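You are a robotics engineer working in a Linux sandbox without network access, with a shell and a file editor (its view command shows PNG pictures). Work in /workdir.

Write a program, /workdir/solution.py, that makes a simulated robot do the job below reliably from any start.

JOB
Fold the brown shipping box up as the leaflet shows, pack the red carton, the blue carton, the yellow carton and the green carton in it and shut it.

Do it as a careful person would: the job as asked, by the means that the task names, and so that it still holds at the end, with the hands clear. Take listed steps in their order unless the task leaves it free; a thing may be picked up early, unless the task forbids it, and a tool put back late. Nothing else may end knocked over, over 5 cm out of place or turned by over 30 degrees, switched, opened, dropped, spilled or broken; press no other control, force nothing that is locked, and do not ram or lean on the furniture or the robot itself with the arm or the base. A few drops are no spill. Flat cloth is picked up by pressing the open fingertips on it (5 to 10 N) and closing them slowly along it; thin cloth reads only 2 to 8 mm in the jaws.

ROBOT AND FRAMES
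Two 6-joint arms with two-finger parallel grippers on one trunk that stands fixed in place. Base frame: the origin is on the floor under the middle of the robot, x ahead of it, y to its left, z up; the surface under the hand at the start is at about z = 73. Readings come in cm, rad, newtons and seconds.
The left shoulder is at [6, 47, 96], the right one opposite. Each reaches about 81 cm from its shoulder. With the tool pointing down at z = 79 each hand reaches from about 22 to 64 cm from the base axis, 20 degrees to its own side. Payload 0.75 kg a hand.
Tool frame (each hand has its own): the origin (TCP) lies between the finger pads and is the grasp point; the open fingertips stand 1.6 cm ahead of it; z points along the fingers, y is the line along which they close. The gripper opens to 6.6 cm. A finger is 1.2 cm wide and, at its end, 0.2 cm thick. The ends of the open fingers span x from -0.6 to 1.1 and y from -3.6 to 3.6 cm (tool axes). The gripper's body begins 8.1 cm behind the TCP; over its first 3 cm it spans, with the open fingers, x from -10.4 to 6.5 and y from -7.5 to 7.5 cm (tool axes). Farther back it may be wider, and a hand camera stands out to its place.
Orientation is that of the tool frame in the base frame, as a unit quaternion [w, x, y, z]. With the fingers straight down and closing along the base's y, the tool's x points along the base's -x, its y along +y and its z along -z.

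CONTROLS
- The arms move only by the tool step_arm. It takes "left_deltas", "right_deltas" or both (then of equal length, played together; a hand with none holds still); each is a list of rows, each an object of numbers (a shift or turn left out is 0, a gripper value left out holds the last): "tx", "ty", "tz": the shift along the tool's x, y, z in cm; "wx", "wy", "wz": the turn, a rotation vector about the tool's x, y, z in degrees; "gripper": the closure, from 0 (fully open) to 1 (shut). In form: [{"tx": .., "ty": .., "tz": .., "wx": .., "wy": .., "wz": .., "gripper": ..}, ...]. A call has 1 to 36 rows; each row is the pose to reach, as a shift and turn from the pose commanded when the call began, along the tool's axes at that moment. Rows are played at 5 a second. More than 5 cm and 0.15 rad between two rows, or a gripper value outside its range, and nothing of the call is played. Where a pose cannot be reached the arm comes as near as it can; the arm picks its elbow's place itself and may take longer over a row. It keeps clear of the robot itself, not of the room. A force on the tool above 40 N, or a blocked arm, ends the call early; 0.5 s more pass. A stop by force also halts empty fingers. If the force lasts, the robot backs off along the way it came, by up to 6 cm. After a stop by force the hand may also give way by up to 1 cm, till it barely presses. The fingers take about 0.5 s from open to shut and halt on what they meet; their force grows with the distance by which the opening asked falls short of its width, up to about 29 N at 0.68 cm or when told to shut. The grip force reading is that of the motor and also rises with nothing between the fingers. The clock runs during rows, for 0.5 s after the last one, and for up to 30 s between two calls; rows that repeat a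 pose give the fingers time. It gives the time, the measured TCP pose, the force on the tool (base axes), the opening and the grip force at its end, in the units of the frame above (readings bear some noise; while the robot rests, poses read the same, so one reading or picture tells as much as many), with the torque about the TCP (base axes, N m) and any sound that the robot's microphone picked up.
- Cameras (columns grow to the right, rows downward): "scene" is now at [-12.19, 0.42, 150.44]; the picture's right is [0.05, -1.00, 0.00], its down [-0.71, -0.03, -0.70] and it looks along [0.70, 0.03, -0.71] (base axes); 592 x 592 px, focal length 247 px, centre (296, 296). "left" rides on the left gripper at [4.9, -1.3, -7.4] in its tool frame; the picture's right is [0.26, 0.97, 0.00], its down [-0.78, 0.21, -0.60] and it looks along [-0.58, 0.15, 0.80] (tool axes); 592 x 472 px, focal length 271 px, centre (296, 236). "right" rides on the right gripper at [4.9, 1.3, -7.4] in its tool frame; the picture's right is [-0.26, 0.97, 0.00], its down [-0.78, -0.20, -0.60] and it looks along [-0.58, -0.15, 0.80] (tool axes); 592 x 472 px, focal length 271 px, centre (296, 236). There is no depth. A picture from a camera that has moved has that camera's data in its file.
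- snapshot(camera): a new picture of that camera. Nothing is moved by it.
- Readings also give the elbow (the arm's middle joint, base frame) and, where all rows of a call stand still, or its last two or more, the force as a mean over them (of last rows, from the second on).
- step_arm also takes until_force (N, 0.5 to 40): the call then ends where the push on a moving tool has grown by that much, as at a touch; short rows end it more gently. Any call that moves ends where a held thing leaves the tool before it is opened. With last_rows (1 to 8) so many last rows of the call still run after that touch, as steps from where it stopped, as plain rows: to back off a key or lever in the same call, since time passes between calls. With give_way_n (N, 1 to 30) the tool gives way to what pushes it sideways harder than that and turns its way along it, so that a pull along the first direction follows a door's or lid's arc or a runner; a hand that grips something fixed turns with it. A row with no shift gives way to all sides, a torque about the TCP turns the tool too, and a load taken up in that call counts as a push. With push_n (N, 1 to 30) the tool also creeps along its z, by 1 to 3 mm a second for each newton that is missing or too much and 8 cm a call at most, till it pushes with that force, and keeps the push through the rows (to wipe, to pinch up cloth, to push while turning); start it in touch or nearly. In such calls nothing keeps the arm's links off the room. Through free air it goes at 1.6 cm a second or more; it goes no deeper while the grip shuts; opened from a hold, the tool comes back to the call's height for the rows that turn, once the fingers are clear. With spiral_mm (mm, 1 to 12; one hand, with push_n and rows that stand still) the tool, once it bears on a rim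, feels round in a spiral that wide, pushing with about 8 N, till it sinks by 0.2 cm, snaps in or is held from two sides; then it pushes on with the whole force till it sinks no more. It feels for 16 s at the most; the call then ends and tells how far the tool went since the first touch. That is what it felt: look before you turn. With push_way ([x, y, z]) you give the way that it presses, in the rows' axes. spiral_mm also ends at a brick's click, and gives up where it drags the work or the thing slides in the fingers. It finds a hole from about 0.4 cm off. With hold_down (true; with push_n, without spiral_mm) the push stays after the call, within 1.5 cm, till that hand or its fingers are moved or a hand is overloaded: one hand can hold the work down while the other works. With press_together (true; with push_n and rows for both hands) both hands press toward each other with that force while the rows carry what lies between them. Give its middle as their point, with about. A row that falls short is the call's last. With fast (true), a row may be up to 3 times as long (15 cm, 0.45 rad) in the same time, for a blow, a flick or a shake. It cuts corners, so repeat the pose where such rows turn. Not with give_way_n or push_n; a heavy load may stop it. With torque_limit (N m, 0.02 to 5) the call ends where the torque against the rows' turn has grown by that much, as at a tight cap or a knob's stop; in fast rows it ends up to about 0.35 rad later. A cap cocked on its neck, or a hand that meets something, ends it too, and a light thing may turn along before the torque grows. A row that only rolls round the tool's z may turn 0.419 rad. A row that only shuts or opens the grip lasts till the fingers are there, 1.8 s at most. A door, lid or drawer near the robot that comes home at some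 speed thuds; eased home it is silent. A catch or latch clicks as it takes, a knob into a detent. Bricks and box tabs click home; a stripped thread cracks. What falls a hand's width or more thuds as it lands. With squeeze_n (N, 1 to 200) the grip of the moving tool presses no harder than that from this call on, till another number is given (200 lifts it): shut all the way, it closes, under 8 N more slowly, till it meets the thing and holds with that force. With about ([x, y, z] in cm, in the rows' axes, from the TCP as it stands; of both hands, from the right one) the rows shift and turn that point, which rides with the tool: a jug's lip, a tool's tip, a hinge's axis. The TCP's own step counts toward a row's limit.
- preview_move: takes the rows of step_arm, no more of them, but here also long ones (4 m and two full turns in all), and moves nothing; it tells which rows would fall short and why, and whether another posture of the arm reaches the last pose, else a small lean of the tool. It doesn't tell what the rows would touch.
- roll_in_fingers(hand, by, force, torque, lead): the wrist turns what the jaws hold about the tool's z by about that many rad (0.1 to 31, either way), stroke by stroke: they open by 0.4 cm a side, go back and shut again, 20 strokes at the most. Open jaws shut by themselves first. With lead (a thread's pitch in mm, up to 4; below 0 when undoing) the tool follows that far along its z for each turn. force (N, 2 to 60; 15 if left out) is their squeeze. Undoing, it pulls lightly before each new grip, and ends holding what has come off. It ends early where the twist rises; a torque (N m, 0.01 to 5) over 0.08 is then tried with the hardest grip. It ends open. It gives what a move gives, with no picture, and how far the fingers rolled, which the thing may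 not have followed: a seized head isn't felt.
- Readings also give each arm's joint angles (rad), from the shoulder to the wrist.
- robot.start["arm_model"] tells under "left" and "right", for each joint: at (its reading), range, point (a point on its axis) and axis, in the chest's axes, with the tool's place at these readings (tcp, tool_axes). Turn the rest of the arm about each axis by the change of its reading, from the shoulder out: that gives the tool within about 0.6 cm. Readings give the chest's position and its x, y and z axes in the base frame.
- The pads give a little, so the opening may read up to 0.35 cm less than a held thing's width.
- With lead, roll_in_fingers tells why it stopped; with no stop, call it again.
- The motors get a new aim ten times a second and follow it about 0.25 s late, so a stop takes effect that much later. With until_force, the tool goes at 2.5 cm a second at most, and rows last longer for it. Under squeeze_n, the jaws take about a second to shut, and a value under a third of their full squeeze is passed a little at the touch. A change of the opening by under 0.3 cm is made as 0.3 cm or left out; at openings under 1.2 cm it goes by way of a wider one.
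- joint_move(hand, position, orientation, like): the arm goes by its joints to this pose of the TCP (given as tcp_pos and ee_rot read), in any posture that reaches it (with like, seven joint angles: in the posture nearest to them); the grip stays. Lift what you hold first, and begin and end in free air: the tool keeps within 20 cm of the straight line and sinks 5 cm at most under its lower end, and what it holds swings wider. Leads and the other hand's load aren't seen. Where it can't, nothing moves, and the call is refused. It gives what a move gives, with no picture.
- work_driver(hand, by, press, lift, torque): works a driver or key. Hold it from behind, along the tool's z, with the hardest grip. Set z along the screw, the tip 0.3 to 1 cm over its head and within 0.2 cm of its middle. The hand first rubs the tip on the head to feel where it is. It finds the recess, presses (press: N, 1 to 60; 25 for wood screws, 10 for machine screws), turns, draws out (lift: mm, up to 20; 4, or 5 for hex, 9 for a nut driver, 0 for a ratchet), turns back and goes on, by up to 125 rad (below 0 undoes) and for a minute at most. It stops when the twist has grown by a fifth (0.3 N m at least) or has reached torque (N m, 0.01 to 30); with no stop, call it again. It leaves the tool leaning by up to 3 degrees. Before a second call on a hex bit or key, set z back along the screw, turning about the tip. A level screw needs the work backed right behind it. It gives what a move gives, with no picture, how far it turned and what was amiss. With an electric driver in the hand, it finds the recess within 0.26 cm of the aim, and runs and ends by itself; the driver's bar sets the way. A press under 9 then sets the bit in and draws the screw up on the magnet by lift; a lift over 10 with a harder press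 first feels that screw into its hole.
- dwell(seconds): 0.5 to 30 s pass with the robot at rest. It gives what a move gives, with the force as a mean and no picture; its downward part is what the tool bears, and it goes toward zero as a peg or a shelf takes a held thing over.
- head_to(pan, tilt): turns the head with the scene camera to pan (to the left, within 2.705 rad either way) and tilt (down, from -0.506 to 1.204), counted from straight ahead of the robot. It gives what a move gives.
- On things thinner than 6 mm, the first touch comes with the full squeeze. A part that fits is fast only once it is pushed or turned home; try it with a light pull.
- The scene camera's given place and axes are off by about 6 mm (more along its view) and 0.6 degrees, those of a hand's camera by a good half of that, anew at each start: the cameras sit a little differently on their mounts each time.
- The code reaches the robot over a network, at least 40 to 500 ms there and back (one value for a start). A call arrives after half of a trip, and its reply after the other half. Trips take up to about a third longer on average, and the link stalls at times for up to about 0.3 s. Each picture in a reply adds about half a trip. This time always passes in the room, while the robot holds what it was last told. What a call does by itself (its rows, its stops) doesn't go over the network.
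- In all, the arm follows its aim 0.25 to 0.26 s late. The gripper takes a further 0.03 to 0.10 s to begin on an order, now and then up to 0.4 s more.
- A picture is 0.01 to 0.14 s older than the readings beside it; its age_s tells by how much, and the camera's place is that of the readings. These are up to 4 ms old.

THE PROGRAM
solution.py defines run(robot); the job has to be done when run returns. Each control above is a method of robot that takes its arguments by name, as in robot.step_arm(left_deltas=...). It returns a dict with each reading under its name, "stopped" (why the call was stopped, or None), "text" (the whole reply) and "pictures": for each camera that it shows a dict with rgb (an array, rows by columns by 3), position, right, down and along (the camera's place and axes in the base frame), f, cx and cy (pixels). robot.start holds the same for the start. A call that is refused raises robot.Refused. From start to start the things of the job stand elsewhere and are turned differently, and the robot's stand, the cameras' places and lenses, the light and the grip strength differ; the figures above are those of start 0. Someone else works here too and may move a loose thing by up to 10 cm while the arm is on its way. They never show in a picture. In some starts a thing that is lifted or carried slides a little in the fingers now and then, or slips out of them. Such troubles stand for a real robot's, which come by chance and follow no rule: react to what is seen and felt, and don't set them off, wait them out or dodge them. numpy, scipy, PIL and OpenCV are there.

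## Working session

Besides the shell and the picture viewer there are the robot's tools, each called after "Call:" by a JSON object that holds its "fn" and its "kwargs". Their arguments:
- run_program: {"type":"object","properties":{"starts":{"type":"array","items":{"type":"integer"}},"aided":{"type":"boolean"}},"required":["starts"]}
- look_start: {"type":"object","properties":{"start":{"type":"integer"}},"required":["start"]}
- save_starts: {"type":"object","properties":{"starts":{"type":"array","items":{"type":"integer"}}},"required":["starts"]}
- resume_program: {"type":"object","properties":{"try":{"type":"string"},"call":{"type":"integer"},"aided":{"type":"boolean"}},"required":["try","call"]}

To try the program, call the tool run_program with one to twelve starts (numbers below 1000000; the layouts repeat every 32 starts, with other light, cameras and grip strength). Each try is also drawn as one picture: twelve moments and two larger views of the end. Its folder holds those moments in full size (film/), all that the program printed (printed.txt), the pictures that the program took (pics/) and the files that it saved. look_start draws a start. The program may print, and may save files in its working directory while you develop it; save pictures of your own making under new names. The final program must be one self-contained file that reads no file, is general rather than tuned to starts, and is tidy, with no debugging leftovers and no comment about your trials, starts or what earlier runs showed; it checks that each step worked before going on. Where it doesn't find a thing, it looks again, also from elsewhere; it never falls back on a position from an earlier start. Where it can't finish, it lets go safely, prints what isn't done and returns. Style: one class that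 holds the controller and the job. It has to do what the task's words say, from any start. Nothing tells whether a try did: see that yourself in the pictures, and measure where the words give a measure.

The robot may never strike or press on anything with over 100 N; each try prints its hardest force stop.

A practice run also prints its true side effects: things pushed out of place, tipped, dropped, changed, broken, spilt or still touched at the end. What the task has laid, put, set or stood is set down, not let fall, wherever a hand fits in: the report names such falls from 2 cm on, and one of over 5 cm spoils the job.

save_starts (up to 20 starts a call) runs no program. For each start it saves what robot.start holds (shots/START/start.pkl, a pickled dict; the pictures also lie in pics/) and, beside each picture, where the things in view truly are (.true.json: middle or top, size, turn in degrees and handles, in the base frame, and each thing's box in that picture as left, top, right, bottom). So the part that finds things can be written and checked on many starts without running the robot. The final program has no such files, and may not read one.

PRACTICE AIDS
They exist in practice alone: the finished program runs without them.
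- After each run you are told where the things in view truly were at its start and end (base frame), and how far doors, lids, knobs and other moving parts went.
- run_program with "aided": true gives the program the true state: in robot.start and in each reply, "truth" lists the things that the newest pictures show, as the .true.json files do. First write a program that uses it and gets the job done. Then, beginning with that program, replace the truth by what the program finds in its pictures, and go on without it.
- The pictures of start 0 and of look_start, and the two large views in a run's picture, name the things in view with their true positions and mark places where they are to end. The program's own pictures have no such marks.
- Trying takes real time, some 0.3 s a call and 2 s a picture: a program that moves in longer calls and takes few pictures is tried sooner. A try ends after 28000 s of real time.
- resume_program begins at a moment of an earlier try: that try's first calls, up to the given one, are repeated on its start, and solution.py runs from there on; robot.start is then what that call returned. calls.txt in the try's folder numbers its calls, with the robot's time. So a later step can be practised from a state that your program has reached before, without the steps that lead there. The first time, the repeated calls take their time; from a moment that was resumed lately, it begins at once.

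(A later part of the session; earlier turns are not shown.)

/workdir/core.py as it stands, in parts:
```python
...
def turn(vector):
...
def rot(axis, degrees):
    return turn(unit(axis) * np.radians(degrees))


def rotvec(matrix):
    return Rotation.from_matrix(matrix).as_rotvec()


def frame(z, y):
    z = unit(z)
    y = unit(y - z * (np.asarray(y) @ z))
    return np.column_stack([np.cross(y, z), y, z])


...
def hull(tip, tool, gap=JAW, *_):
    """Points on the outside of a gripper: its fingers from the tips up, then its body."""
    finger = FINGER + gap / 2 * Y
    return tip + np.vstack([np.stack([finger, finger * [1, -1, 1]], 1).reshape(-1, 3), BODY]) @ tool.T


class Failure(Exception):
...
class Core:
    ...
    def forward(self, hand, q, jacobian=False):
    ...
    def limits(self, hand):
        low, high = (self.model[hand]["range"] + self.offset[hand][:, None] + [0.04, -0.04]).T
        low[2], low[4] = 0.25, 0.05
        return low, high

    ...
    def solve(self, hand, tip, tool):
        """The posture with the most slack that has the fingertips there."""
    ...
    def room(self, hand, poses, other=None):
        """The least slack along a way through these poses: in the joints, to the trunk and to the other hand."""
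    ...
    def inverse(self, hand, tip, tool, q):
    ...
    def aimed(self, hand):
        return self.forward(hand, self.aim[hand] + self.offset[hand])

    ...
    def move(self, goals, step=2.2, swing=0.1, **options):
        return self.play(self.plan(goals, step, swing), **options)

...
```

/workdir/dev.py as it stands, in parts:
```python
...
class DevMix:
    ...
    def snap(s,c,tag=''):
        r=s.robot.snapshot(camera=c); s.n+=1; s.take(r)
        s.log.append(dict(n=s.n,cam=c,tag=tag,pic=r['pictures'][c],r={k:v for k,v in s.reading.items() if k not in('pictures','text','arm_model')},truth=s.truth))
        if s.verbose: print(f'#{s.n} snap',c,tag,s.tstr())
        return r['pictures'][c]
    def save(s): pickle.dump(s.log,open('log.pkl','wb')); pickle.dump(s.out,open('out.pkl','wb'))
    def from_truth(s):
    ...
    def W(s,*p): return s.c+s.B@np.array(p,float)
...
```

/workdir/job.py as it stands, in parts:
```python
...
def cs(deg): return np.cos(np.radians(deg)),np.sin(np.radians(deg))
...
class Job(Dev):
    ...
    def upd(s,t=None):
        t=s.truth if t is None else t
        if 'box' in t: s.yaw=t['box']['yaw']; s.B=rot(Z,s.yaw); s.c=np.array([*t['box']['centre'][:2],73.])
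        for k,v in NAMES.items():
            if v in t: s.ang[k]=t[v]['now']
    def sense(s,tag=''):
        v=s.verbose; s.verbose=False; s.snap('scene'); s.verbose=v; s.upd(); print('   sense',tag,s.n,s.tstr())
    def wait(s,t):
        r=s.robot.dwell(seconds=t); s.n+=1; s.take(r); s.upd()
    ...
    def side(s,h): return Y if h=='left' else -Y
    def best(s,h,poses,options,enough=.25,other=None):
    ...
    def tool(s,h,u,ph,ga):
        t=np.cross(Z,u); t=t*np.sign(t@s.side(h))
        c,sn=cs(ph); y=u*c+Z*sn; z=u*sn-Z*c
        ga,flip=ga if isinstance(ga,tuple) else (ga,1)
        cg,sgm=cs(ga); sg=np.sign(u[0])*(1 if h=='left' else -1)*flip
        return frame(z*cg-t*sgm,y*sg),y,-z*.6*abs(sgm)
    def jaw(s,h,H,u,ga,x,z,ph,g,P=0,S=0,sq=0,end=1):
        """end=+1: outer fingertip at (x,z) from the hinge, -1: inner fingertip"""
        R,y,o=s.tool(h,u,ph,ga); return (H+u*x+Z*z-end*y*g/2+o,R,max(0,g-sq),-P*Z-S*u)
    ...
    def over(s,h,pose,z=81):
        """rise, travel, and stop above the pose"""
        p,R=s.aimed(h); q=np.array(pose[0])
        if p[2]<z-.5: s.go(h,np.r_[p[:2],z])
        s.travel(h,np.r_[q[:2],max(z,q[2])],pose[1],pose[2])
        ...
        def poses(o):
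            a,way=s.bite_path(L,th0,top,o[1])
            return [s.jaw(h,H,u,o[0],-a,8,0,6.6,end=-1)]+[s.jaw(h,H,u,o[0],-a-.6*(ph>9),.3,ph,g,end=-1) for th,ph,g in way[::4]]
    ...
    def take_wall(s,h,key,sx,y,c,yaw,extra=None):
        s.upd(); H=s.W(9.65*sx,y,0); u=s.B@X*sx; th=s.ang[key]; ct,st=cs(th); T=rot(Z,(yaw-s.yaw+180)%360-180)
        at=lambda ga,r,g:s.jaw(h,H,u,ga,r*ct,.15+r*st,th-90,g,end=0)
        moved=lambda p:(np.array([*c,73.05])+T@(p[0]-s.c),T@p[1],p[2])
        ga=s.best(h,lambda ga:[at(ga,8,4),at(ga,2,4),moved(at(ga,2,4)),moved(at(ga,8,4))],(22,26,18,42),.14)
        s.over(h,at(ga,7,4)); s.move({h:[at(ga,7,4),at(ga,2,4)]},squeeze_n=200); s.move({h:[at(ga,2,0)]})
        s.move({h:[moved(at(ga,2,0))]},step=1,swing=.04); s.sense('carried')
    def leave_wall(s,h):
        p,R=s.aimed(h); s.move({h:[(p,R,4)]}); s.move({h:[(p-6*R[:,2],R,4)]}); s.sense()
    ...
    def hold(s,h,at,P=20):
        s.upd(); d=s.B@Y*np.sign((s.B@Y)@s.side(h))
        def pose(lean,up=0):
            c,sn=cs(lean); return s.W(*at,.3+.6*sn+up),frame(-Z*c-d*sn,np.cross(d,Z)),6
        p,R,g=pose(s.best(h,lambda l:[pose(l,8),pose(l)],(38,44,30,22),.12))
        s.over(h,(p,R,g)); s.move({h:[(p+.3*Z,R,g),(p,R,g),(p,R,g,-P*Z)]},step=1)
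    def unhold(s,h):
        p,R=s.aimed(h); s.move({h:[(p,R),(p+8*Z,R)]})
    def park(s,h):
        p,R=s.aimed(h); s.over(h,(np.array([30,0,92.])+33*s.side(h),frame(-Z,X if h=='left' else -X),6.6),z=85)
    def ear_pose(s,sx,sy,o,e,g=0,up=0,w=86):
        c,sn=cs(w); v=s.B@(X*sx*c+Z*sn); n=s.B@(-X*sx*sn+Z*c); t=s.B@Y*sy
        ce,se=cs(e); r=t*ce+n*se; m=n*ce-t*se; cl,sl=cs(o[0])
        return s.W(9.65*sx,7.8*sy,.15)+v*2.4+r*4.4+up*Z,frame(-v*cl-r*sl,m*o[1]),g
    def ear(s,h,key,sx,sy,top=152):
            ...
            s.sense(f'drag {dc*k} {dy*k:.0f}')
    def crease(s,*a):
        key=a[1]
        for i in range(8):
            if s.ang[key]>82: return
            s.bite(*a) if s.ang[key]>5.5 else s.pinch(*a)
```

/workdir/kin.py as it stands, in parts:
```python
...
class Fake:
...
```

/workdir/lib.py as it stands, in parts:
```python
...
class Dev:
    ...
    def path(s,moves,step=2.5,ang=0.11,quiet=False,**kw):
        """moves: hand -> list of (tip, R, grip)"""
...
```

View /workdir/runs/042_start0/film.png

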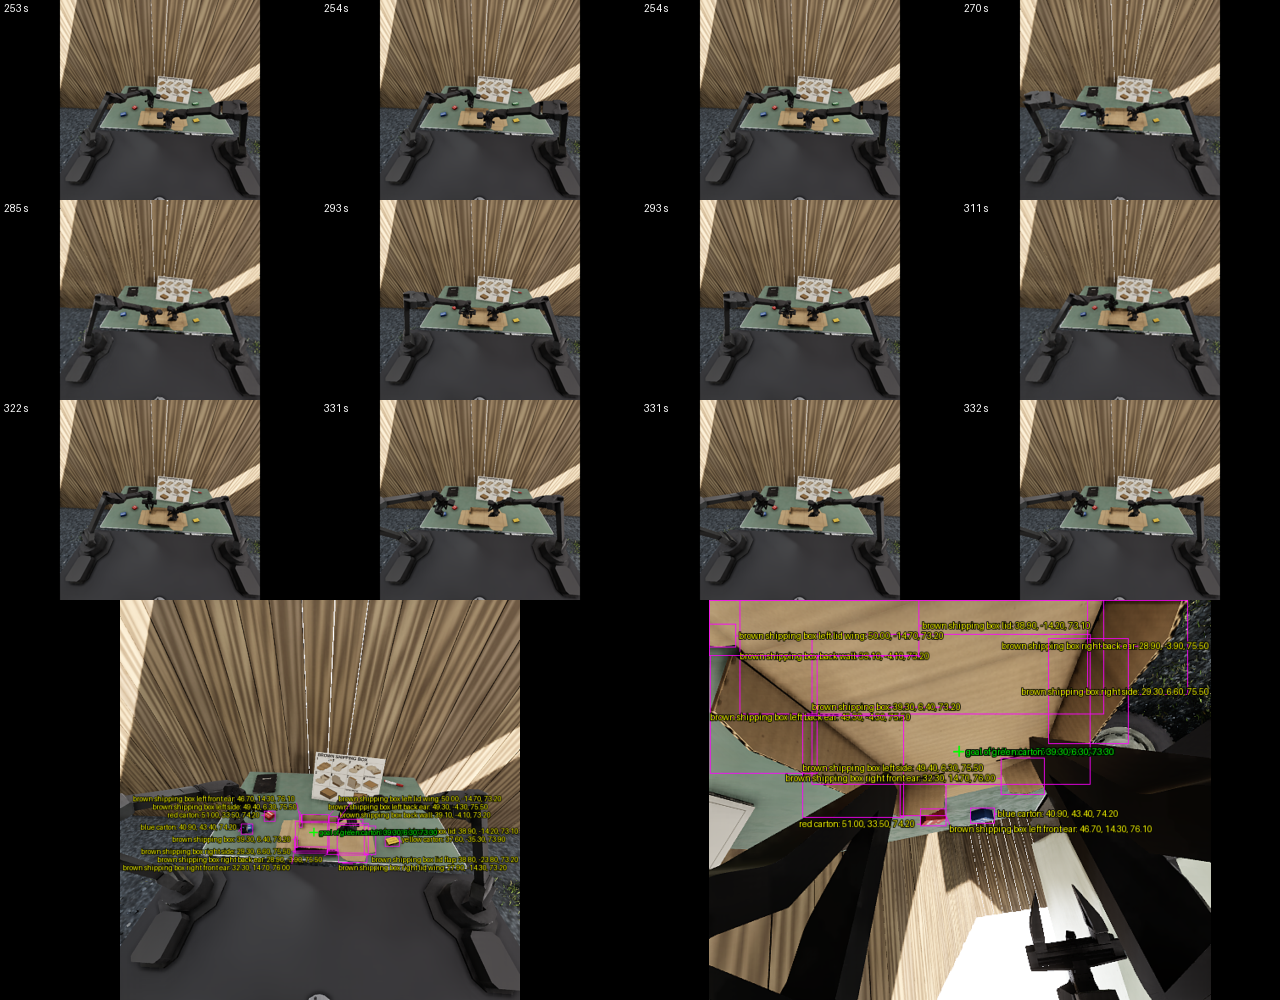

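```bash
cd /workdir && cat > t9.py <<'E'
import sys,pickle; from job import *
from kin import Fake
d=Job(Fake()); d.ang={k:0 for k in NAMES}
for cx,cy,yaw in ((37,1,180),(36,1,170),(36,1,160),(37,-2,180),(37,-2,170),(37,-5,180)):
    d.c=np.array([cx,cy,73.]); d.B=rot(Z,yaw); print(cx,cy,yaw)
    for h,sy in (('left',-1),('right',1)):
        c,sn=cs(38); dd=d.side(h)*-1; other=hull(d.W(0,-sy*11.5,.6),frame(-Z*c-dd*sn,np.cross(dd,Z)),6)
        for sx in (1,-1):
            print('  ',h,sx,[float(round(d.room(h,[d.ear_pose(sx,sy,o,0,4,4)]+[d.ear_pose(sx,sy,o,e) for e in np.linspace(0,152,4)]+[d.ear_pose(sx,sy,o,90,3,4)],other),2)) for o in [(l,f) for l in (0,10,-10) for f in (1,-1)]])
E
python3 t9.py
```

```text
37 1 180
   left 1 [0.01, 0.25, -0.07, 0.05, 0.04, 0.16]
   left -1 [-0.4, 0.12, -2.29, 0.02, -0.62, 0.17]
   right 1 [0.18, -0.06, 0.09, -0.24, 0.18, 0.03]
   right -1 [0.0, -0.41, -5.98, -0.06, 0.08, -0.59]
36 1 170
   left 1 [-0.18, 0.41, -0.29, 0.13, -2.18, 0.33]
   left -1 [-0.74, 0.05, -0.42, -0.81, -0.9, 0.09]
   right 1 [0.0, 0.11, -0.07, -0.07, -0.19, -0.12]
   right -1 [0.16, -0.34, 0.03, -2.31, 0.23, -0.56]
36 1 160
   left 1 [-0.77, 0.48, -0.77, 0.21, -0.8, 0.48]
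   left -1 [-1.03, -0.88, -0.81, -5.05, -3.24, -3.21]
   right 1 [-0.38, 0.03, -0.18, -0.09, -0.49, -0.12]
   right -1 [0.24, -0.23, 0.12, -2.19, 0.32, -0.49]
37 -2 180
   left 1 [0.03, 0.22, 0.01, 0.05, 0.06, 0.14]
   left -1 [-0.84, -4.25, -0.53, -4.31, -1.01, 0.04]
   right 1 [0.19, -0.28, 0.09, -0.43, 0.19, 0.0]
   right -1 [0.15, -1.85, 0.07, -1.82, 0.19, -0.2]
37 -2 170
   left 1 [-0.14, 0.41, -0.26, 0.13, -2.07, 0.34]
   left -1 [-1.05, -0.51, -0.81, -1.89, -5.16, -5.14]
   right 1 [0.04, 0.12, -0.07, -0.07, -0.11, -0.11]
   right -1 [0.23, -1.66, 0.14, -1.58, 0.28, -0.05]
37 -5 180
   left 1 [0.05, 0.2, 0.03, 0.04, 0.08, 0.13]
   left -1 [-1.26, -4.31, -1.04, -1.54, -4.45, -4.45]
   right 1 [0.19, -0.53, 0.09, -0.64, 0.21, -0.33]
   right -1 [0.24, -1.38, 0.19, -1.24, 0.27, -1.47]
```

```bash
cd /workdir && ls start0/pics shots/0 shots/0/pics; cat shots/0/pics/000_scene.true.json | head -c 2500
```

```text
shots/0:
pics
start.pkl

shots/0/pics:
000_left.json
000_left.png
000_left.true.json
000_right.json
000_right.png
000_right.true.json
000_scene.json
000_scene.png
000_scene.true.json

start0/pics:
000_left.json
000_left.png
000_right.json
000_right.png
000_scene.json
000_scene.png
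{"time_s": 0.0, "things": [{"name": "brown shipping box", "centre": [43.1, 3.1, 73.1], "size": [19.3, 16.3, 0.3], "yaw": 161.0, "tilt": 0, "foot_top_z": [73.0, 73.3], "box": [264, 316, 324, 369]}, {"name": "red carton", "centre": [51.0, 33.5, 74.2], "size": [4.4, 4.4, 2.4], "yaw": -124.0, "tilt": 0, "foot_top_z": [73.0, 75.4], "box": [213, 312, 229, 327]}, {"name": "brown shipping box inside", "top": [43.1, 3.0, 73.3], "size": [16.6, 12.6], "yaw": 161.0}, {"name": "blue carton", "centre": [40.9, 43.4, 74.2], "size": [5.6, 3.8, 2.4], "yaw": 110.0, "tilt": 0, "foot_top_z": [73.0, 75.4], "box": [179, 331, 196, 346]}, {"name": "yellow carton", "centre": [37.6, -35.3, 73.9], "size": [6.0, 3.4, 1.8], "yaw": 110.0, "tilt": 0, "foot_top_z": [73.0, 74.8], "box": [392, 350, 413, 364]}, {"name": "green carton", "centre": [61.9, -40.6, 74.1], "size": [7.8, 2.8, 2.2], "yaw": -74.0, "tilt": 0, "foot_top_z": [73.0, 75.2], "box": [390, 302, 411, 313]}, {"name": "brown shipping box lid", "centre": [36.3, -16.4, 73.1], "moves": "turns", "axis": [-0.94, 0.33, 0.0], "pivot": [38.8, -9.1, 73.1], "now": 0.0, "shut_open": [90.0, 0.0], "box": [321, 333, 375, 390]}, {"name": "brown shipping box back wall", "centre": [39.6, -6.9, 73.1], "moves": "turns", "axis": [-0.94, 0.33, 0.0], "pivot": [40.4, -4.6, 73.1], "now": -0.0, "shut_open": [90.0, 0.0], "box": [307, 328, 336, 374]}, {"name": "brown shipping box left lid wing", "centre": [46.6, -20.3, 73.1], "handles": [[47.6, -21.8, 73.1]], "moves": "turns", "axis": [-0.33, -0.94, 0.0], "pivot": [45.0, -19.4, 73.1], "now": 0.0, "shut_open": [90.0, 0.0], "box": [337, 329, 373, 344]}, {"name": "brown shipping box right front ear", "centre": [35.3, 17.2, 73.1], "handles": [[36.4, 19.2, 73.1]], "moves": "turns", "axis": [0.94, -0.33, 0.0], "pivot": [34.3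, 14.5, 73.1], "now": -0.0, "shut_open": [90.0, 0.0], "box": [246, 349, 265, 364]}, {"name": "brown shipping box lid flap", "centre": [33.1, -25.4, 73.1], "handles": [[32.7, -26.6, 73.1]], "moves": "turns", "axis": [-0.94, 0.33, 0.0], "pivot": [33.8, -23.6, 73.1], "now": 0.0, "shut_open": [90.0, 0.0], "box": [366, 347, 385, 390]}, {"name": "brown shipping box left back ear", "centre": [51.0, -10.8, 73.1], "handles": [[49.4, -12.4, 73.1]], "moves": "turns", "axis": [-0.94, 0.33, 0.0], "pivot": [52.0, -8.3, 73.1], "now": 0.0, "shut_open": [90.0, 0.0], "box": [323, 320, 339, 332]}, {"name": "brown shipping box right lid wing", "centre": [25.8, -13.0, 73.1], "handles": [[24.1, -13.6, 73.1]], "mo
```

```bash
cd /workdir && python3 - <<'E'
s=open('job.py').read()
s=s.replace("""        t=np.cross(Z,u); t=t*np.sign(t@s.side(h))
""","""        t=np.cross(Z,u); t=t*np.sign(t@(s.side(h)-.8*X)); 
""").replace("sg=np.sign(u[0])*(1 if h=='left' else -1)*flip","sg=np.sign(u@(X*s.side(h)[1]+.8*Y))*flip")
s=s.replace("    def crease(s,*a):","""    def raise_end(s,A,B,sy,L,far,sx=1,top=92):
        \"\"\"A tilts the box by a side wall, B forks the end panel and swings it up\"\"\"
        s.upd(); u=s.B@Y*sy; H=s.W(3*sx,8.15*sy,.15); key='sR' if sx>0 else 'sL'
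        w=s.B@X*sx; HA=s.W(9.65*sx,-sy*1.5,0); th=s.ang[key]; ct,st=cs(th)
        at=lambda ga,r,g,P=0:s.jaw(A,HA,w,ga,r*ct,.15+r*st,th-90,g,P,end=0)
        rise=4.5; O=s.W(0,-sy*far,0); ax=np.cross(u,Z); reach=far+8.15
        def tilted(ga,k):
            T=rot(ax,k*np.degrees(rise/(reach+L))); p=at(ga,2,0); return O+T@(p[0]-O),T@p[1],0
        def fork(o,th,dz=0,out=0,g=4.6):
            c,sn=cs(th); ph=max(-42,th-90); cp,sp=cs(ph)
            return s.jaw(B,H,u,o,L*c+2.8*sp+out,dz+L*sn-2.8*cp,ph,g)
        th1=np.degrees(np.arcsin(rise/L)); dz=rise*reach/(reach+L); th0=np.degrees(rise/(reach+L))
        ga=s.best(A,lambda ga:[at(ga,8,4),at(ga,2,4),tilted(ga,1)],(22,26,18,42),.14)
        o=s.best(B,lambda o:[fork(o,th0,dz+2,3.5),fork(o,th0,dz-1.3,3.5)]+[fork(o,t) for t in np.linspace(th1,top,4)],[(l,f) for l in (0,15) for f in (1,-1)],.2,hull(*at(ga,2,0)))
        s.over(A,at(ga,7,4)); s.move({A:[at(ga,7,4),at(ga,2,4)]},squeeze_n=200); s.move({A:[at(ga,2,0)]})
        s.over(B,fork(o,th0,dz+2,3.5)); s.verbose=True
        s.move({A:[tilted(ga,1)],B:[fork(o,th0,dz-1.3,3.5)]},step=.8); s.sense('tilted'); s.snap(B)
        s.move({B:[fork(o,th0,dz-1.3,0)]},step=.8)
        ks=np.linspace(1,0,5)
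        s.move({A:[tilted(ga,k) for k in ks]+[at(ga,2,0,12)],B:[fork(o,np.degrees(np.arcsin((rise-k*dz)/L)),k*dz) for k in ks]},step=.6)
        for t in (45,70,top): s.move({B:[fork(o,x) for x in np.linspace(th1,t,5)]},step=1.2); th1=t
        s.wait(1); s.sense('top')
        p,R,g,_=fork(o,60)
        s.move({B:[fork(o,x) for x in np.linspace(top,60,4)]+[fork(o,55,0,1.5),fork(o,55,4,5)]},step=1.2); s.verbose=False
        s.move({A:[at(ga,2,0)]}); s.leave_wall(A)
    def roll(s,h):
        s.upd(); u=-s.B@Y; H=s.W(0,-8.15,.15); th0=s.ang['fw']
        def way(o):
            w=[]
            for th in np.linspace(th0-12,84,4):
                c,sn=cs(th); w.append(s.jaw(h,H,u,o,8.3*c+.3,8.3*sn,-42,0,end=-1))
            for b,ph in ((-90,-42),(-60,-42),(-30,-38),(0,-30),(25,-20),(45,-12),(65,-4),(90,0)):
                c,sn=cs(b); x=.55*min(1,(b+90)/70)+3.3*c+.15*sn; z=5-3.3*sn+.15*c
                w.append(s.jaw(h,H,u,o,-x,z,ph,max(0,(x+.15)/cs(ph)[0]) if b>-90 else 0,end=-1))
            return w
        o=s.best(h,way,[(l,f) for l in (0,15) for f in (1,-1)],.2); w=way(o)
        s.over(h,(w[0][0]+2*u,*w[0][1:]),z=84); s.move({h:[(w[0][0]+2*u,*w[0][1:]),w[0]]}); s.verbose=True
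        s.move({h:w[1:5]},step=1)
        for p in w[5:]: s.move({h:[p]},step=.6)
        s.move({h:[(*w[-1][:2],0)]*3}); s.wait(1); s.snap(h)
        p,R=s.aimed(h); s.move({h:[(p,R,3)]}); s.move({h:[(p+7*Z,R,3)]}); s.verbose=False; s.sense()
    def crease(s,*a):""")
open('job.py','w').write(s)
E
cat > solution.py <<'E'
import sys; sys.path.insert(0,'/workdir')
from job import *
def run(robot):
    d=Job(robot,'042_start0')
    try:
        d.take_wall('right','sR',1,3,(36.8,.6),177); d.leave_wall('right'); d.park('right')
        d.hold('left',(0,-11.5))
        d.ear('right','beR',1,1); d.ear('right','beL',-1,1)
        d.park('right'); d.unhold('left'); d.park('left'); d.sense()
        d.raise_end('right','left',-1,10,32.2)
        d.park('left'); d.hold('right',(0,3)); d.roll('left')
        d.unhold('right'); d.sense(); d.snap('left')
    finally: d.save()
E
```

```text
(no output)
```

Call:
{"fn": "resume_program", "kwargs": {"try": "042_start0", "call": 161, "aided": true}}

```text
start 0: the program crashed; ended at 332 s after 0 calls; force stops 0; side effects: none; picture: runs/043_start0/film.png
truly, at the start (base frame, cm): brown shipping box middle [43.1, 3.1, 73.1], turned 161.0 degrees; red carton middle [51.0, 33.5, 74.2], turned -124.0 degrees; brown shipping box inside top [43.1, 3.0, 73.3], turned 161.0 degrees; blue carton middle [40.9, 43.4, 74.2], turned 110.0 degrees; yellow carton middle [37.6, -35.3, 73.9], turned 110.0 degrees; green carton middle [61.9, -40.6, 74.1], turned -74.0 degrees; brown shipping box lid middle [36.3, -16.4, 73.1], turned to 0.0 degrees (shut 90.0, open 0.0); brown shipping box back wall middle [39.6, -6.9, 73.1], turned to -0.0 degrees (shut 90.0, open 0.0); brown shipping box left lid wing middle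 [46.6, -20.3, 73.1], turned to 0.0 degrees (shut 90.0, open 0.0); brown shipping box right front ear middle [35.3, 17.2, 73.1], turned to -0.0 degrees (shut 90.0, open 0.0); brown shipping box lid flap middle [33.1, -25.4, 73.1], turned to 0.0 degrees (shut 90.0, open 0.0); brown shipping box left back ear middle [51.0, -10.8, 73.1], turned to 0.0 degrees (shut 90.0, open 0.0); brown shipping box right lid wing middle [25.8, -13.0, 73.1], turned to 0.0 degrees (shut 90.0, open 0.0); brown shipping box wall top middle [47.5, 15.7, 73.1], turned to -0.0 degrees (shut 90.0, open 0.0); brown shipping box front wall middle [46.6, 13.1, 73.1], turned to -0.0 degrees (shut 90.0, open 0.0); brown shipping box inner wall middle [48.4, 18.2, 73.1], turned to -0.0 degrees (shut 90.0, open 0.0)
truly, at the end (base frame, cm): brown shipping box middle [39.3, 6.4, 73.2], turned 179.0 degrees; red carton middle [51.0, 33.5, 74.2], turned -124.0 degrees; brown shipping box inside top [39.3, 6.3, 73.3], turned 179.0 degrees; blue carton middle [40.9, 43.4, 74.2], turned 110.0 degrees; yellow carton middle [37.6, -35.3, 73.9], turned 110.0 degrees; green carton middle [61.9, -40.6, 74.1], turned -74.0 degrees; brown shipping box back wall middle [39.1, -4.1, 73.2], turned to -0.0 degrees (shut 90.0, open 0.0); brown shipping box right back ear middle [28.9, -3.9, 75.5], turned to -4.2 degrees (shut 90.0, open 0.0); brown shipping box lid middle [38.9, -14.2, 73.1], turned to 0.0 degrees (shut 90.0, open 0.0); brown shipping box left back ear middle [49.3, -4.3, 75.5], turned to -0.4 degrees (shut 90.0, open 0.0); brown shipping box right lid wing middle [27.9, -14.3, 73.2], turned to 0.6 degrees (shut 90.0, open 0.0); brown shipping box left lid wing middle [50.0, -14.7, 73.2], turned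 to 1.3 degrees (shut 90.0, open 0.0); brown shipping box right side middle [29.3, 6.6, 75.5], turned to 81.4 degrees (shut 90.0, open 0.0); brown shipping box left side middle [49.4, 6.3, 75.5], turned to 78.5 degrees (shut 90.0, open 0.0); brown shipping box lid flap middle [38.8, -23.8, 73.2], turned to 0.4 degrees (shut 90.0, open 0.0); brown shipping box right front ear middle [32.3, 14.7, 76.0], turned to 84.9 degrees (shut 90.0, open 0.0)
truly, parts that move: brown shipping box lid turns from 90 (shut) to 0 (open) degrees: 0 at the start, 0 to 0.3 on the way, 0 at the end; brown shipping box back wall turns from 90 (shut) to 0 (open) degrees: -0 at the start, -0.1 to 0.2 on the way, -0 at the end; brown shipping box left lid wing turns from 90 (shut) to 0 (open) degrees: 0 at the start, 0 to 1.3 on the way, 1.3 at the end; brown shipping box right front ear turns from 90 (shut) to 0 (open) degrees: -0 at the start, -4.2 to 148.8 on the way, 84.9 at the end; brown shipping box lid flap turns from 90 (shut) to 0 (open) degrees: 0 at the start, 0 to 0.5 on the way, 0.4 at the end; brown shipping box left back ear turns from 90 (shut) to 0 (open) degrees: 0 at the start, -0.4 to 0 on the way, -0.4 at the end; brown shipping box right lid wing turns from 90 (shut) to 0 (open) degrees: 0 at the start, 0 to 0.6 on the way, 0.6 at the end; brown shipping box wall top turns from 90 (shut) to 0 (open) degrees: -0 at the start, -0 to 0.1 on the way, 0.1 at the end
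   option 42 [-0.31 -0.35 -0.29 -0.04]
Traceback (most recent call last):
  File "solution.py", line 6, in run
    d.take_wall('right','sR',1,3,(36.8,.6),177); d.leave_wall('right'); d.park('right')
    ~~~~~~~~~~~^^^^^^^^^^^^^^^^^^^^^^^^^^^^^^^^
  File "/workdir/job.py", line 107, in take_wall
    ga=s.best(h,lambda ga:[at(ga,8,4),at(ga,2,4),moved(at(ga,2,4)),moved(at(ga,8,4))],(22,26,18,42),.14)
  File "/workdir/job.py", line 28, in best
    if ms[k]<0: raise Failure('no option')
                ^^^^^^^^^^^^^^^^^^^^^^^^^^
core.Failure: no option
```

```bash
cd /workdir && cat kin.py && cat > dry.py <<'E'
import pickle; from job import *
from kin import Fake
class Dry(Job):
    def __init__(s,c,yaw,**ang):
        Job.__init__(s,Fake()); s.c=np.array([*c,73.]); s.yaw=yaw; s.B=rot(Z,yaw); s.ang.update(ang); s.truth={}
    def play(s,rows,**k):
        for h,w in rows.items(): s.aim[h],s.gap[h],s.push[h]=w[-1]
        s.n+=1; return True
    def joints(s,h): return s.aim[h] if hasattr(s,'aim') else Job.joints(s,h)
    def snap(s,*a): pass
    def sense(s,*a): pass
    def wait(s,t): pass
    def put(s,c,yaw): s.c=np.array([*c,73.]); s.yaw=yaw; s.B=rot(Z,yaw)
E
python3 - <<'E'
s=open('/workdir/job.py').read()
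s=s.replace("at=lambda ga,r,g:s.jaw(h,H,u,ga,r*ct,.15+r*st,th-90,g,end=0)","at=lambda ga,r,g:s.jaw(h,H,u,ga,r*ct*(g>0),.15+r*st,0,g,end=0)")
s=s.replace("at=lambda ga,r,g,P=0:s.jaw(A,HA,w,ga,r*ct,.15+r*st,th-90,g,P,end=0)","at=lambda ga,r,g,P=0:s.jaw(A,HA,w,ga,.3*(g>0),.15+r,0,g,P,end=0)")
s=s.replace("r*ct*(g>0),.15+r*st,0,g,end=0)",".3*(g>0),.15+r,0,g,end=0)")
open('/workdir/job.py','w').write(s)
E
cat > t10.py <<'E'
from dry import *
d=Dry((39.3,6.4),179,sR=81,sL=78,fw=0); d.park('left'); d.park('right')
d.take_wall('right','sR',1,3,(36.8,.6),177); d.leave_wall('right'); d.park('right'); d.put((36.8,.6),177)
d.hold('left',(0,-11.5))
d.ear('right','beR',1,1); d.ear('right','beL',-1,1)
d.park('right'); d.unhold('left'); d.park('left'); d.sense()
d.raise_end('right','left',-1,10,32.2); d.ang['fw']=52
d.park('left'); d.hold('right',(0,3)); d.roll('left')
E
python3 t10.py
```

```text
import pickle, numpy as np
from core import *
np.set_printoptions(precision=2,suppress=True,linewidth=170)
class Fake:
    def __init__(s,n=0): s.start=pickle.load(open(f'/workdir/shots/{n}/start.pkl','rb'))
def make(n=0): return Core(Fake(n))
def margin(d,h,tip,R,q=None):
    q0=d.aim[h].copy() if q is None else q
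    best=(-9,None)
    for roll in ((q0[5],) if q is not None else (q0[5],q0[5]-2.5,q0[5]+2)):
        q1=q0.copy(); q1[5]=roll
        q1,e=d.inverse(h,np.asarray(tip,float),R,q1)
        lo,hi=d.model[h]['range'].T.copy(); lo[2]=.2
        m=min((q1-lo).min(),(hi-q1).min()) if e<.05 else -e/10
        if m>best[0]: best=(m,q1)
    return best
if __name__=='__main__':
    d=make()
    for h in HANDS:
        print(d.model[h]['range'].T); print(d.model[h]['point']); print(d.model[h]['axis'])
    for name,x,u in (('near',30,-X),('near',34,-X),('far',49,X),('far',53,X)):
      for y in (0,6,12,18):
        o=f'{name} x={x} y={y}: '
        for ga in (0,15,30,45):
            ms=[]
            for ph in (-6,20,35,45):
                a=np.radians(ph); yy=u*np.cos(a)+Z*np.sin(a); zz=u*np.sin(a)-Z*np.cos(a)
                z2=zz*np.cos(np.radians(ga))-Y*np.sin(np.radians(ga))
                ms.append(margin(d,'left',np.array([x,y,73.3])+yy*2,frame(z2,yy*np.sign(u[0])))[0])
            o+=f' g{ga}'+str(np.array(ms))
        print(o)
   option 18 [ 0.06  0.05  0.1  -0.1 ]
   option 38 [0.53]
   option (0, 1) [ 0.12  0.06  0.02  0.02 -0.08 -0.08]
   held  45:0/81 90:0/81 120:0/81 152:0/81 
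   option (-10, 1) [ 0.07 -0.88  0.14 -1.03 -3.6  -0.62]
   held  45:0/78 90:0/78 120:0/78 152:0/78 
   option 18 [ 0.08  0.07  0.12 -0.02]
   option (15, 1) [-0.16 -1.92 -0.12 -0.5 ]Traceback (most recent call last):
  File "/workdir/t10.py", line 7, in <module>
    d.raise_end('right','left',-1,10,32.2); d.ang['fw']=52
    ~~~~~~~~~~~^^^^^^^^^^^^^^^^^^^^^^^^^^^
  File "/workdir/job.py", line 178, in raise_end
    o=s.best(B,lambda o:[fork(o,th0,dz+2,3.5),fork(o,th0,dz-1.3,3.5)]+[fork(o,t) for t in np.linspace(th1,top,4)],[(l,f) for l in (0,15) for f in (1,-1)],.2,hull(*at(ga,2,0)))
  File "/workdir/job.py", line 28, in best
    if ms[k]<0: raise Failure('no option')
                ^^^^^^^^^^^^^^^^^^^^^^^^^^
core.Failure: no option
```

```bash
cd /workdir && python3 - <<'E'
s=open('/workdir/dev.py').read()
s=s.replace("    def save(s):","""    def why(s,hand,poses,other):
        out=[]; q=s.solve(hand,*poses[0][:2])[1]; tree=cKDTree(other)
        for (p0,r0,*_),(p1,r1,gap,*_) in zip(poses[:1]+poses,poses):
            spin=rotvec(r0.T@r1)
            for u in np.linspace(0,1,6)[1:]: q,e=s.inverse(hand,p0+u*(p1-p0),r0@turn(u*spin),q)
            pts=hull(*s.forward(hand,q-s.offset[hand]),gap); lo,hi=s.limits(hand); m=np.minimum(q-lo,hi-q); j=m.argmin()
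            out.append(f"j{j}={m[j]:.2f}{'!' if e>.05 else ''} b{np.maximum(pts[:,0]-18,pts[:,2]-83.2).min():.1f} h{tree.query(pts)[0].min():.1f}")
        return ' | '.join(out)
    def save(s):""")
open('/workdir/dev.py','w').write(s)
s=open('/workdir/job.py').read()
s=s.replace("        if ms[k]<0: raise Failure('no option')","""        if ms[k]<.05:
            for o in options: print('      ',o,s.why(h,poses(o),other))
        if ms[k]<0: raise Failure('no option')""")
open('/workdir/job.py','w').write(s)
E
python3 t10.py 2>&1 | tail -16
```

```text
   option 18 [ 0.08  0.07  0.12 -0.02]
   option (15, 1) [-0.16 -1.92 -0.12 -0.5 ]
       (0, 1) j4=0.64 b11.1 h14.1 | j4=0.63 b11.1 h14.1 | j4=0.58 b10.9 h9.7 | j4=0.57 b10.8 h7.6 | j4=0.63 b10.2 h2.3 | j1=0.52 b9.5 h0.1
       (0, -1) j5=0.55 b7.0 h14.1 | j4=0.63 b7.1 h14.1 | j5=0.56 b6.9 h9.7 | j5=0.35 b6.8 h7.6 | j5=0.00! b7.2 h1.6 | j5=0.00! b8.3 h0.3
       (15, 1) j4=0.47 b8.2 h13.7 | j4=0.52 b7.7 h13.8 | j4=0.43 b8.0 h9.2 | j4=0.33 b8.0 h7.2 | j4=0.31 b7.4 h0.5 | j1=0.60 b7.0 h0.2
       (15, -1) j4=0.47 b3.6 h13.7 | j4=0.52 b3.2 h13.8 | j4=0.43 b3.1 h9.2 | j4=0.33 b3.7 h7.2 | j5=0.00! b5.5 h0.8 | j5=0.00! b5.8 h0.1
Traceback (most recent call last):
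  File "/workdir/t10.py", line 7, in <module>
    d.raise_end('right','left',-1,10,32.2); d.ang['fw']=52
    ~~~~~~~~~~~^^^^^^^^^^^^^^^^^^^^^^^^^^^
  File "/workdir/job.py", line 180, in raise_end
    o=s.best(B,lambda o:[fork(o,th0,dz+2,3.5),fork(o,th0,dz-1.3,3.5)]+[fork(o,t) for t in np.linspace(th1,top,4)],[(l,f) for l in (0,15) for f in (1,-1)],.2,hull(*at(ga,2,0)))
  File "/workdir/job.py", line 30, in best
    if ms[k]<0: raise Failure('no option')
                ^^^^^^^^^^^^^^^^^^^^^^^^^^
core.Failure: no option
```

```bash
cd /workdir && python3 - <<'E'
s=open('/workdir/job.py').read()
s=s.replace("""            c,sn=cs(th); ph=max(-42,th-90); cp,sp=cs(ph)
            return s.jaw(B,H,u,o,L*c+2.8*sp+out,dz+L*sn-2.8*cp,ph,g)""","""            c,sn=cs(th); cp,sp=cs(max(48,th))
            return s.jaw(B,H,u,o,L*c-2.6*cp+out,dz+L*sn-2.6*sp,-42,g)""")
s=s.replace("HA=s.W(9.65*sx,-sy*1.5,0)","HA=s.W(9.65*sx,-sy*3,0)").replace("at(ga,2,0,12)","at(ga,2,0,15)")
open('/workdir/job.py','w').write(s)
E
python3 t10.py 2>&1 | tail -8
```

```text
   option (0, 1) [ 0.12  0.06  0.02  0.02 -0.08 -0.08]
   held  45:0/81 90:0/81 120:0/81 152:0/81 
   option (-10, 1) [ 0.07 -0.88  0.14 -1.03 -3.6  -0.62]
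   held  45:0/78 90:0/78 120:0/78 152:0/78 
   option 18 [ 0.06  0.05  0.1  -0.05]
   option (0, 1) [0.38]
   option 38 [0.38]
   option (15, 1) [ 0.08 -2.63  0.14 -1.68]
```

Call:
{"fn": "resume_program", "kwargs": {"try": "042_start0", "call": 161, "aided": true}}

```text
start 0: the program ran to its end; ended at 499 s after 82 calls; force stops 0; side effects: none; picture: runs/044_start0/film.png
truly, at the start (base frame, cm): brown shipping box middle [43.1, 3.1, 73.1], turned 161.0 degrees; red carton middle [51.0, 33.5, 74.2], turned -124.0 degrees; brown shipping box inside top [43.1, 3.0, 73.3], turned 161.0 degrees; blue carton middle [40.9, 43.4, 74.2], turned 110.0 degrees; yellow carton middle [37.6, -35.3, 73.9], turned 110.0 degrees; green carton middle [61.9, -40.6, 74.1], turned -74.0 degrees; brown shipping box lid middle [36.3, -16.4, 73.1], turned to 0.0 degrees (shut 90.0, open 0.0); brown shipping box back wall middle [39.6, -6.9, 73.1], turned to -0.0 degrees (shut 90.0, open 0.0); brown shipping box left lid wing middle [46.6, -20.3, 73.1], turned to 0.0 degrees (shut 90.0, open 0.0); brown shipping box right front ear middle [35.3, 17.2, 73.1], turned to -0.0 degrees (shut 90.0, open 0.0); brown shipping box lid flap middle [33.1, -25.4, 73.1], turned to 0.0 degrees (shut 90.0, open 0.0); brown shipping box left back ear middle [51.0, -10.8, 73.1], turned to 0.0 degrees (shut 90.0, open 0.0); brown shipping box right lid wing middle [25.8, -13.0, 73.1], turned to 0.0 degrees (shut 90.0, open 0.0); brown shipping box wall top middle [47.5, 15.7, 73.1], turned to -0.0 degrees (shut 90.0, open 0.0); brown shipping box front wall middle [46.6, 13.1, 73.1], turned to -0.0 degrees (shut 90.0, open 0.0); brown shipping box inner wall middle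 [48.4, 18.2, 73.1], turned to -0.0 degrees (shut 90.0, open 0.0)
truly, at the end (base frame, cm): brown shipping box middle [36.7, 1.3, 73.1], turned 177.0 degrees; red carton middle [51.0, 33.5, 74.2], turned -124.0 degrees; brown shipping box inside top [36.7, 1.1, 73.3], turned 177.0 degrees; blue carton middle [40.9, 43.4, 74.2], turned 110.0 degrees; yellow carton middle [37.4, -36.2, 73.9], turned 111.0 degrees; brown shipping box inner wall middle [37.1, 10.3, 78.7], turned to 62.1 degrees (shut 90.0, open 0.0); brown shipping box wall top middle [37.2, 12.4, 77.3], turned to 39.0 degrees (shut 90.0, open 0.0); brown shipping box front wall middle [37.1, 10.9, 75.1], turned to 52.1 degrees (shut 90.0, open 0.0); brown shipping box right front ear middle [30.0, 9.7, 76.0], turned to 84.9 degrees (shut 90.0, open 0.0); brown shipping box left front ear middle [44.3, 8.9, 76.1], turned to 87.4 degrees (shut 90.0, open 0.0); brown shipping box left back ear middle [43.9, -7.8, 76.0], turned to 69.8 degrees (shut 90.0, open 0.0); brown shipping box right side middle [26.7, 1.7, 75.5], turned to 81.6 degrees (shut 90.0, open 0.0); brown shipping box left side middle [46.8, 0.8, 75.5], turned to 78.8 degrees (shut 90.0, open 0.0); brown shipping box back wall middle [36.2, -9.3, 73.2], turned to 0.0 degrees (shut 90.0, open 0.0); brown shipping box lid middle [35.8, -19.3, 73.2], turned to -0.0 degrees (shut 90.0, open 0.0); brown shipping box left lid wing middle [46.8, -20.1, 73.2], turned to 1.1 degrees (shut 90.0, open 0.0)
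truly, parts that move: brown shipping box lid turns from 90 (shut) to 0 (open) degrees: 0 at the start, -0.1 to 0 on the way, -0 at the end; brown shipping box back wall turns from 90 (shut) to 0 (open) degrees: -0 at the start, -0.4 to 1.5 on the way, 0 at the end; brown shipping box left lid wing turns from 90 (shut) to 0 (open) degrees: 0 at the start, 0 to 1.3 on the way, 1.1 at the end; brown shipping box right front ear turns from 90 (shut) to 0 (open) degrees: -0 at the start, -0 to 99.3 on the way, 84.9 at the end; brown shipping box lid flap turns from 90 (shut) to 0 (open) degrees: 0 at the start, 0 to 0.4 on the way, 0.4 at the end; brown shipping box left back ear turns from 90 (shut) to 0 (open) degrees: 0 at the start, -0.4 to 152.3 on the way, 69.8 at the end; brown shipping box right lid wing turns from 90 (shut) to 0 (open) degrees: 0 at the start, 0 to 0.6 on the way, 0.5 at the end; brown shipping box wall top turns from 90 (shut) to 0 (open) degrees: -0 at the start, -0 to 70 on the way, 39 at the end
.06  0.22] F[-4.  2. -3.] w4.6/0 | [36.7, 0.4, 73.1] 176.0 t0 sR=90 feR=87 feL=88 beR=86 beL=86 fw=47 wt=1 iw=1
   sense  221 [36.7, 0.4, 73.1] 176.0 t0 sR=82 feR=85 feL=88 beR=86 beL=86 fw=47 wt=1 iw=1
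   option 38 [0.37]
   option (15, 1) [ 0.08 -2.71  0.14 -1.9 ]
#227 L[-0.27 -8.53  8.7 ] e[-0.27 -0.13  0.14] F[ 3. -5.  1.] w0.0/23 | [36.9, 0.4, 73.1] 177.0 t0 sR=86 sL=84 feR=90 feL=90 beR=87 beL=88 fw=90 wt=3 iw=2
#228 L[-0.51 -7.57  7.83] e[-0.51 -0.12  0.49] F[ 3. -6.  5.] w2.6/0 | [36.9, 0.4, 73.1] 177.0 t0 sR=86 sL=84 feR=91 feL=91 beR=87 beL=88 fw=91 wt=20 iw=13
#229 L[-0.5  -6.88  6.33] e[-0.5  -0.18  0.61] F[  5. -10.   9.] w4.4/2 | [37.0, 0.4, 73.1] 177.0 t0 sR=86 sL=85 feR=95 feL=94 beR=87 beL=87 fw=91 wt=44 iw=13
#230 L[-0.63 -6.55  5.04] e[-0.63 -0.18  0.76] F[  6. -11.  12.] w4.8/3 | [37.0, 0.4, 73.1] 177.0 t0 sR=86 sL=85 feR=99 feL=97 beR=87 beL=87 fw=91 wt=64 iw=13
#231 L[-0.79 -6.81  4.28] e[-0.79 -0.33  0.92] F[  6. -13.  13.] w4.0/1 | [37.0, 0.3, 73.1] 176.0 t0 sR=86 sL=86 feR=99 feL=97 beR=88 beL=87 fw=91 wt=67 iw=31
#232 L[-0.86 -6.98  3.96] e[-0.86 -0.21  1.22] F[  3. -11.  13.] w3.4/3 | [37.0, 0.3, 73.1] 176.0 t0 sR=87 sL=86 feR=97 feL=96 beR=87 beL=87 fw=91 wt=61 iw=54
  !! 233 stopped in row 2 (left hand): the held thing left the tool; the commanded pose is now the  []
#233 L[-0.8  -7.23  3.2 ] e[-0.8  -0.04  0.9 ] F[0. 0. 1.] w2.4/3 | [37.0, 0.1, 73.1] 176.0 t0 sR=87 sL=87 feR=91 feL=92 beR=90 beL=90 fw=90 wt=64 iw=82
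  !! 234 stopped in row 3 (left hand): the held thing left the tool; the commanded pose is now the  []
#234 L[-0.55 -7.58  2.98] e[-0.55  0.29  0.98] F[ 1. -0. -1.] w1.1/4 | [36.9, -0.2, 73.2] 177.0 t0 sR=88 sL=88 feR=90 feL=90 beR=86 beL=86 fw=90 wt=68 iw=107
#235 L[-0.54 -7.57  2.96] e[-0.54  0.3   0.96] F[-6.  3. 14.] w0.8/19 | [36.9, -0.3, 73.2] 177.0 t0 sR=88 sL=88 feR=90 feL=90 beR=86 beL=86 fw=90 wt=70 iw=110
#237 snap left  [36.9, -0.3, 73.2] 177.0 t0 sR=88 sL=88 feR=90 feL=90 beR=86 beL=86 fw=90 wt=70 iw=110
#238 L[ 0.01 -8.29  2.57] e[-0.02  0.29  0.56] F[-2.  1.  4.] w3.0/0 | [36.8, 0.3, 73.1] 177.0 t0 sR=88 sL=88 feR=89 feL=89 beR=86 beL=81 fw=88 wt=57 iw=94
#239 L[ 0.21 -8.43  9.04] e[0.17 0.15 0.04] F[ 1. -0. -2.] w2.9/0 | [36.7, 1.3, 73.1] 177.0 t0 sR=85 sL=85 feR=85 feL=87 beR=77 beL=67 fw=52 wt=39 iw=62
   sense  240 [36.7, 1.3, 73.1] 177.0 t0 sR=85 sL=85 feR=85 feL=87 beR=77 beL=67 fw=52 wt=39 iw=62
   sense  242 [36.7, 1.3, 73.1] 177.0 t0 sR=82 sL=79 feR=85 feL=87 beR=77 beL=70 fw=52 wt=39 iw=62
```

```bash
cd /workdir && cut -c1-210 runs/044_start0/printed.txt | head -40; ls runs/044_start0/pics runs/044_start0/film; grep -n -i "click\|sound" runs/044_start0/calls.txt | head
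```

```text
   option 18 [ 0.06  0.05  0.1  -0.1 ]
   sense carried 166 [36.7, 0.7, 73.2] 177.0 t0 sR=90 sL=78 feR=85 feL=87 beR=-4
   sense  169 [36.7, 0.7, 73.2] 177.0 t0 sR=82 sL=78 feR=85 feL=87 beR=-4
   option 38 [0.53]
   option (0, 1) [ 0.1   0.06 -0.   -0.   -0.09 -0.09]
   held  45:44/86 90:89/86 120:119/86 152:151/85 [36.8, 0.6, 73.1] 177.0 t0 sR=85 sL=78 feR=85 feL=87 beR=151
   sense  184 [36.8, 0.6, 73.1] 177.0 t0 sR=82 sL=78 feR=85 feL=87 beR=86
   option (-10, 1) [ 0.07 -0.82  0.14 -0.98 -3.6  -0.56]
   held  45:45/85 90:90/85 120:120/85 152:152/85 [36.8, 0.6, 73.1] 177.0 t0 sR=82 sL=85 feR=85 feL=87 beR=86 beL=152
   sense  196 [36.8, 0.6, 73.1] 177.0 t0 sR=82 sL=79 feR=85 feL=87 beR=86 beL=86
   sense  202 [36.7, 0.6, 73.2] 177.0 t0 feR=85 beR=86 wL=1
   option 18 [ 0.05  0.02  0.07 -0.08]
   option (0, 1) [0.38]
#207 R[9.56 3.45 5.05] e[-0.09  0.12  0.11] F[-2. -5. -3.] w0.2/28 L[  2.78 -17.94   3.27] e[-0.22  0.22  0.31] F[ 4. -2.  3.] w4.6/0 | [36.6, 0.4, 75.3] 177.0 t6 sR=87 feR=85 feL=87 beR=86 beL=86 bw=1
   sense tilted 208 [36.6, 0.4, 75.3] 177.0 t6 sR=87 feR=85 feL=87 beR=86 beL=86 bw=2
#209 snap left  [36.6, 0.4, 75.3] 177.0 t6 sR=87 feR=85 feL=87 beR=86 beL=86 bw=2
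#210 L[  2.82 -14.69   3.14] e[-0.09  0.18  0.19] F[ 3. -3.  3.] w4.6/0 | [36.6, 0.4, 75.4] 177.0 t6 sR=87 feR=85 feL=87 beR=86 beL=86 bw=2
#211 R[9.45 2.92 2.54] e[-0.11  0.12  0.21] F[-0.  2. 15.] w0.2/29 L[  2.86 -13.83   4.33] e[-0.05  0.01  0.07] F[ 3. -3.  1.] w4.6/1 | [36.7, 0.4, 73.3] 177.0 t1 sR=90 feR=85 feL=87 beR=86 beL=86 fw=18 wt=8 iw
#212 L[  2.7  -12.13   6.69] e[-0.21 -0.15 -0.14] F[ 0. -2. -5.] w4.6/1 | [36.7, 0.4, 73.2] 176.0 t0 sR=90 feR=86 feL=87 beR=86 beL=86 fw=40 wt=7 iw=6
#213 L[ 2.74 -9.43  8.61] e[-0.17 -0.25 -0.03] F[-0. -3. -3.] w4.6/1 | [36.7, 0.4, 73.2] 176.0 t0 sR=90 feR=88 feL=87 beR=86 beL=86 fw=67 wt=6 iw=5
#214 L[ 2.73 -6.56  9.2 ] e[-0.19 -0.17  0.12] F[ 4. -5.  2.] w4.6/1 | [36.7, 0.4, 73.1] 176.0 t0 sR=90 sL=79 feR=90 feL=90 beR=86 beL=86 fw=89 wt=6 iw=5
   sense top 216 [36.7, 0.4, 73.1] 176.0 t0 sR=90 sL=79 feR=90 feL=90 beR=86 beL=86 fw=90 wt=6 iw=5
#217 L[  3.17 -15.77  11.98] e[-0.12  0.06  0.22] F[-4.  2. -3.] w4.6/0 | [36.7, 0.4, 73.1] 176.0 t0 sR=90 feR=87 feL=88 beR=86 beL=86 fw=47 wt=1 iw=1
   sense  221 [36.7, 0.4, 73.1] 176.0 t0 sR=82 feR=85 feL=88 beR=86 beL=86 fw=47 wt=1 iw=1
   option 38 [0.37]
   option (15, 1) [ 0.08 -2.71  0.14 -1.9 ]
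#227 L[-0.27 -8.53  8.7 ] e[-0.27 -0.13  0.14] F[ 3. -5.  1.] w0.0/23 | [36.9, 0.4, 73.1] 177.0 t0 sR=86 sL=84 feR=90 feL=90 beR=87 beL=88 fw=90 wt=3 iw=2
#228 L[-0.51 -7.57  7.83] e[-0.51 -0.12  0.49] F[ 3. -6.  5.] w2.6/0 | [36.9, 0.4, 73.1] 177.0 t0 sR=86 sL=84 feR=91 feL=91 beR=87 beL=88 fw=91 wt=20 iw=13
#229 L[-0.5  -6.88  6.33] e[-0.5  -0.18  0.61] F[  5. -10.   9.] w4.4/2 | [37.0, 0.4, 73.1] 177.0 t0 sR=86 sL=85 feR=95 feL=94 beR=87 beL=87 fw=91 wt=44 iw=13
#230 L[-0.63 -6.55  5.04] e[-0.63 -0.18  0.76] F[  6. -11.  12.] w4.8/3 | [37.0, 0.4, 73.1] 177.0 t0 sR=86 sL=85 feR=99 feL=97 beR=87 beL=87 fw=91 wt=64 iw=13
#231 L[-0.79 -6.81  4.28] e[-0.79 -0.33  0.92] F[  6. -13.  13.] w4.0/1 | [37.0, 0.3, 73.1] 176.0 t0 sR=86 sL=86 feR=99 feL=97 beR=88 beL=87 fw=91 wt=67 iw=31
#232 L[-0.86 -6.98  3.96] e[-0.86 -0.21  1.22] F[  3. -11.  13.] w3.4/3 | [37.0, 0.3, 73.1] 176.0 t0 sR=87 sL=86 feR=97 feL=96 beR=87 beL=87 fw=91 wt=61 iw=54
  !! 233 stopped in row 2 (left hand): the held thing left the tool; the commanded pose is now the  []
#233 L[-0.8  -7.23  3.2 ] e[-0.8  -0.04  0.9 ] F[0. 0. 1.] w2.4/3 | [37.0, 0.1, 73.1] 176.0 t0 sR=87 sL=87 feR=91 feL=92 beR=90 beL=90 fw=90 wt=64 iw=82
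  !! 234 stopped in row 3 (left hand): the held thing left the tool; the commanded pose is now the  []
#234 L[-0.55 -7.58  2.98] e[-0.55  0.29  0.98] F[ 1. -0. -1.] w1.1/4 | [36.9, -0.2, 73.2] 177.0 t0 sR=88 sL=88 feR=90 feL=90 beR=86 beL=86 fw=90 wt=68 iw=107
#235 L[-0.54 -7.57  2.96] e[-0.54  0.3   0.96] F[-6.  3. 14.] w0.8/19 | [36.9, -0.3, 73.2] 177.0 t0 sR=88 sL=88 feR=90 feL=90 beR=86 beL=86 fw=90 wt=70 iw=110
#237 snap left  [36.9, -0.3, 73.2] 177.0 t0 sR=88 sL=88 feR=90 feL=90 beR=86 beL=86 fw=90 wt=70 iw=110
#238 L[ 0.01 -8.29  2.57] e[-0.02  0.29  0.56] F[-2.  1.  4.] w3.0/0 | [36.8, 0.3, 73.1] 177.0 t0 sR=88 sL=88 feR=89 feL=89 beR=86 beL=81 fw=88 wt=57 iw=94
#239 L[ 0.21 -8.43  9.04] e[0.17 0.15 0.04] F[ 1. -0. -2.] w2.9/0 | [36.7, 1.3, 73.1] 177.0 t0 sR=85 sL=85 feR=85 feL=87 beR=77 beL=67 fw=52 wt=39 iw=62
runs/044_start0/film:
00_331s.png
01_331s.png
02_342s.png
03_361s.png
04_383s.png
05_403s.png
06_424s.png
07_437s.png
08_459s.png
09_483s.png
10_499s.png
11_499s.png

runs/044_start0/pics:
203_scene.json
203_scene.png
208_scene.json
208_scene.png
211_scene.json
211_scene.png
228_scene.json
228_scene.png
241_scene.json
241_scene.png
247_scene.json
247_scene.png
253_scene.json
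253_scene.png
254_left.json
254_left.png
261_scene.json
261_scene.png
266_scene.json
266_scene.png
283_left.json
283_left.png
286_scene.json
286_scene.png
288_scene.json
288_scene.png
289_left.json
289_left.png
```

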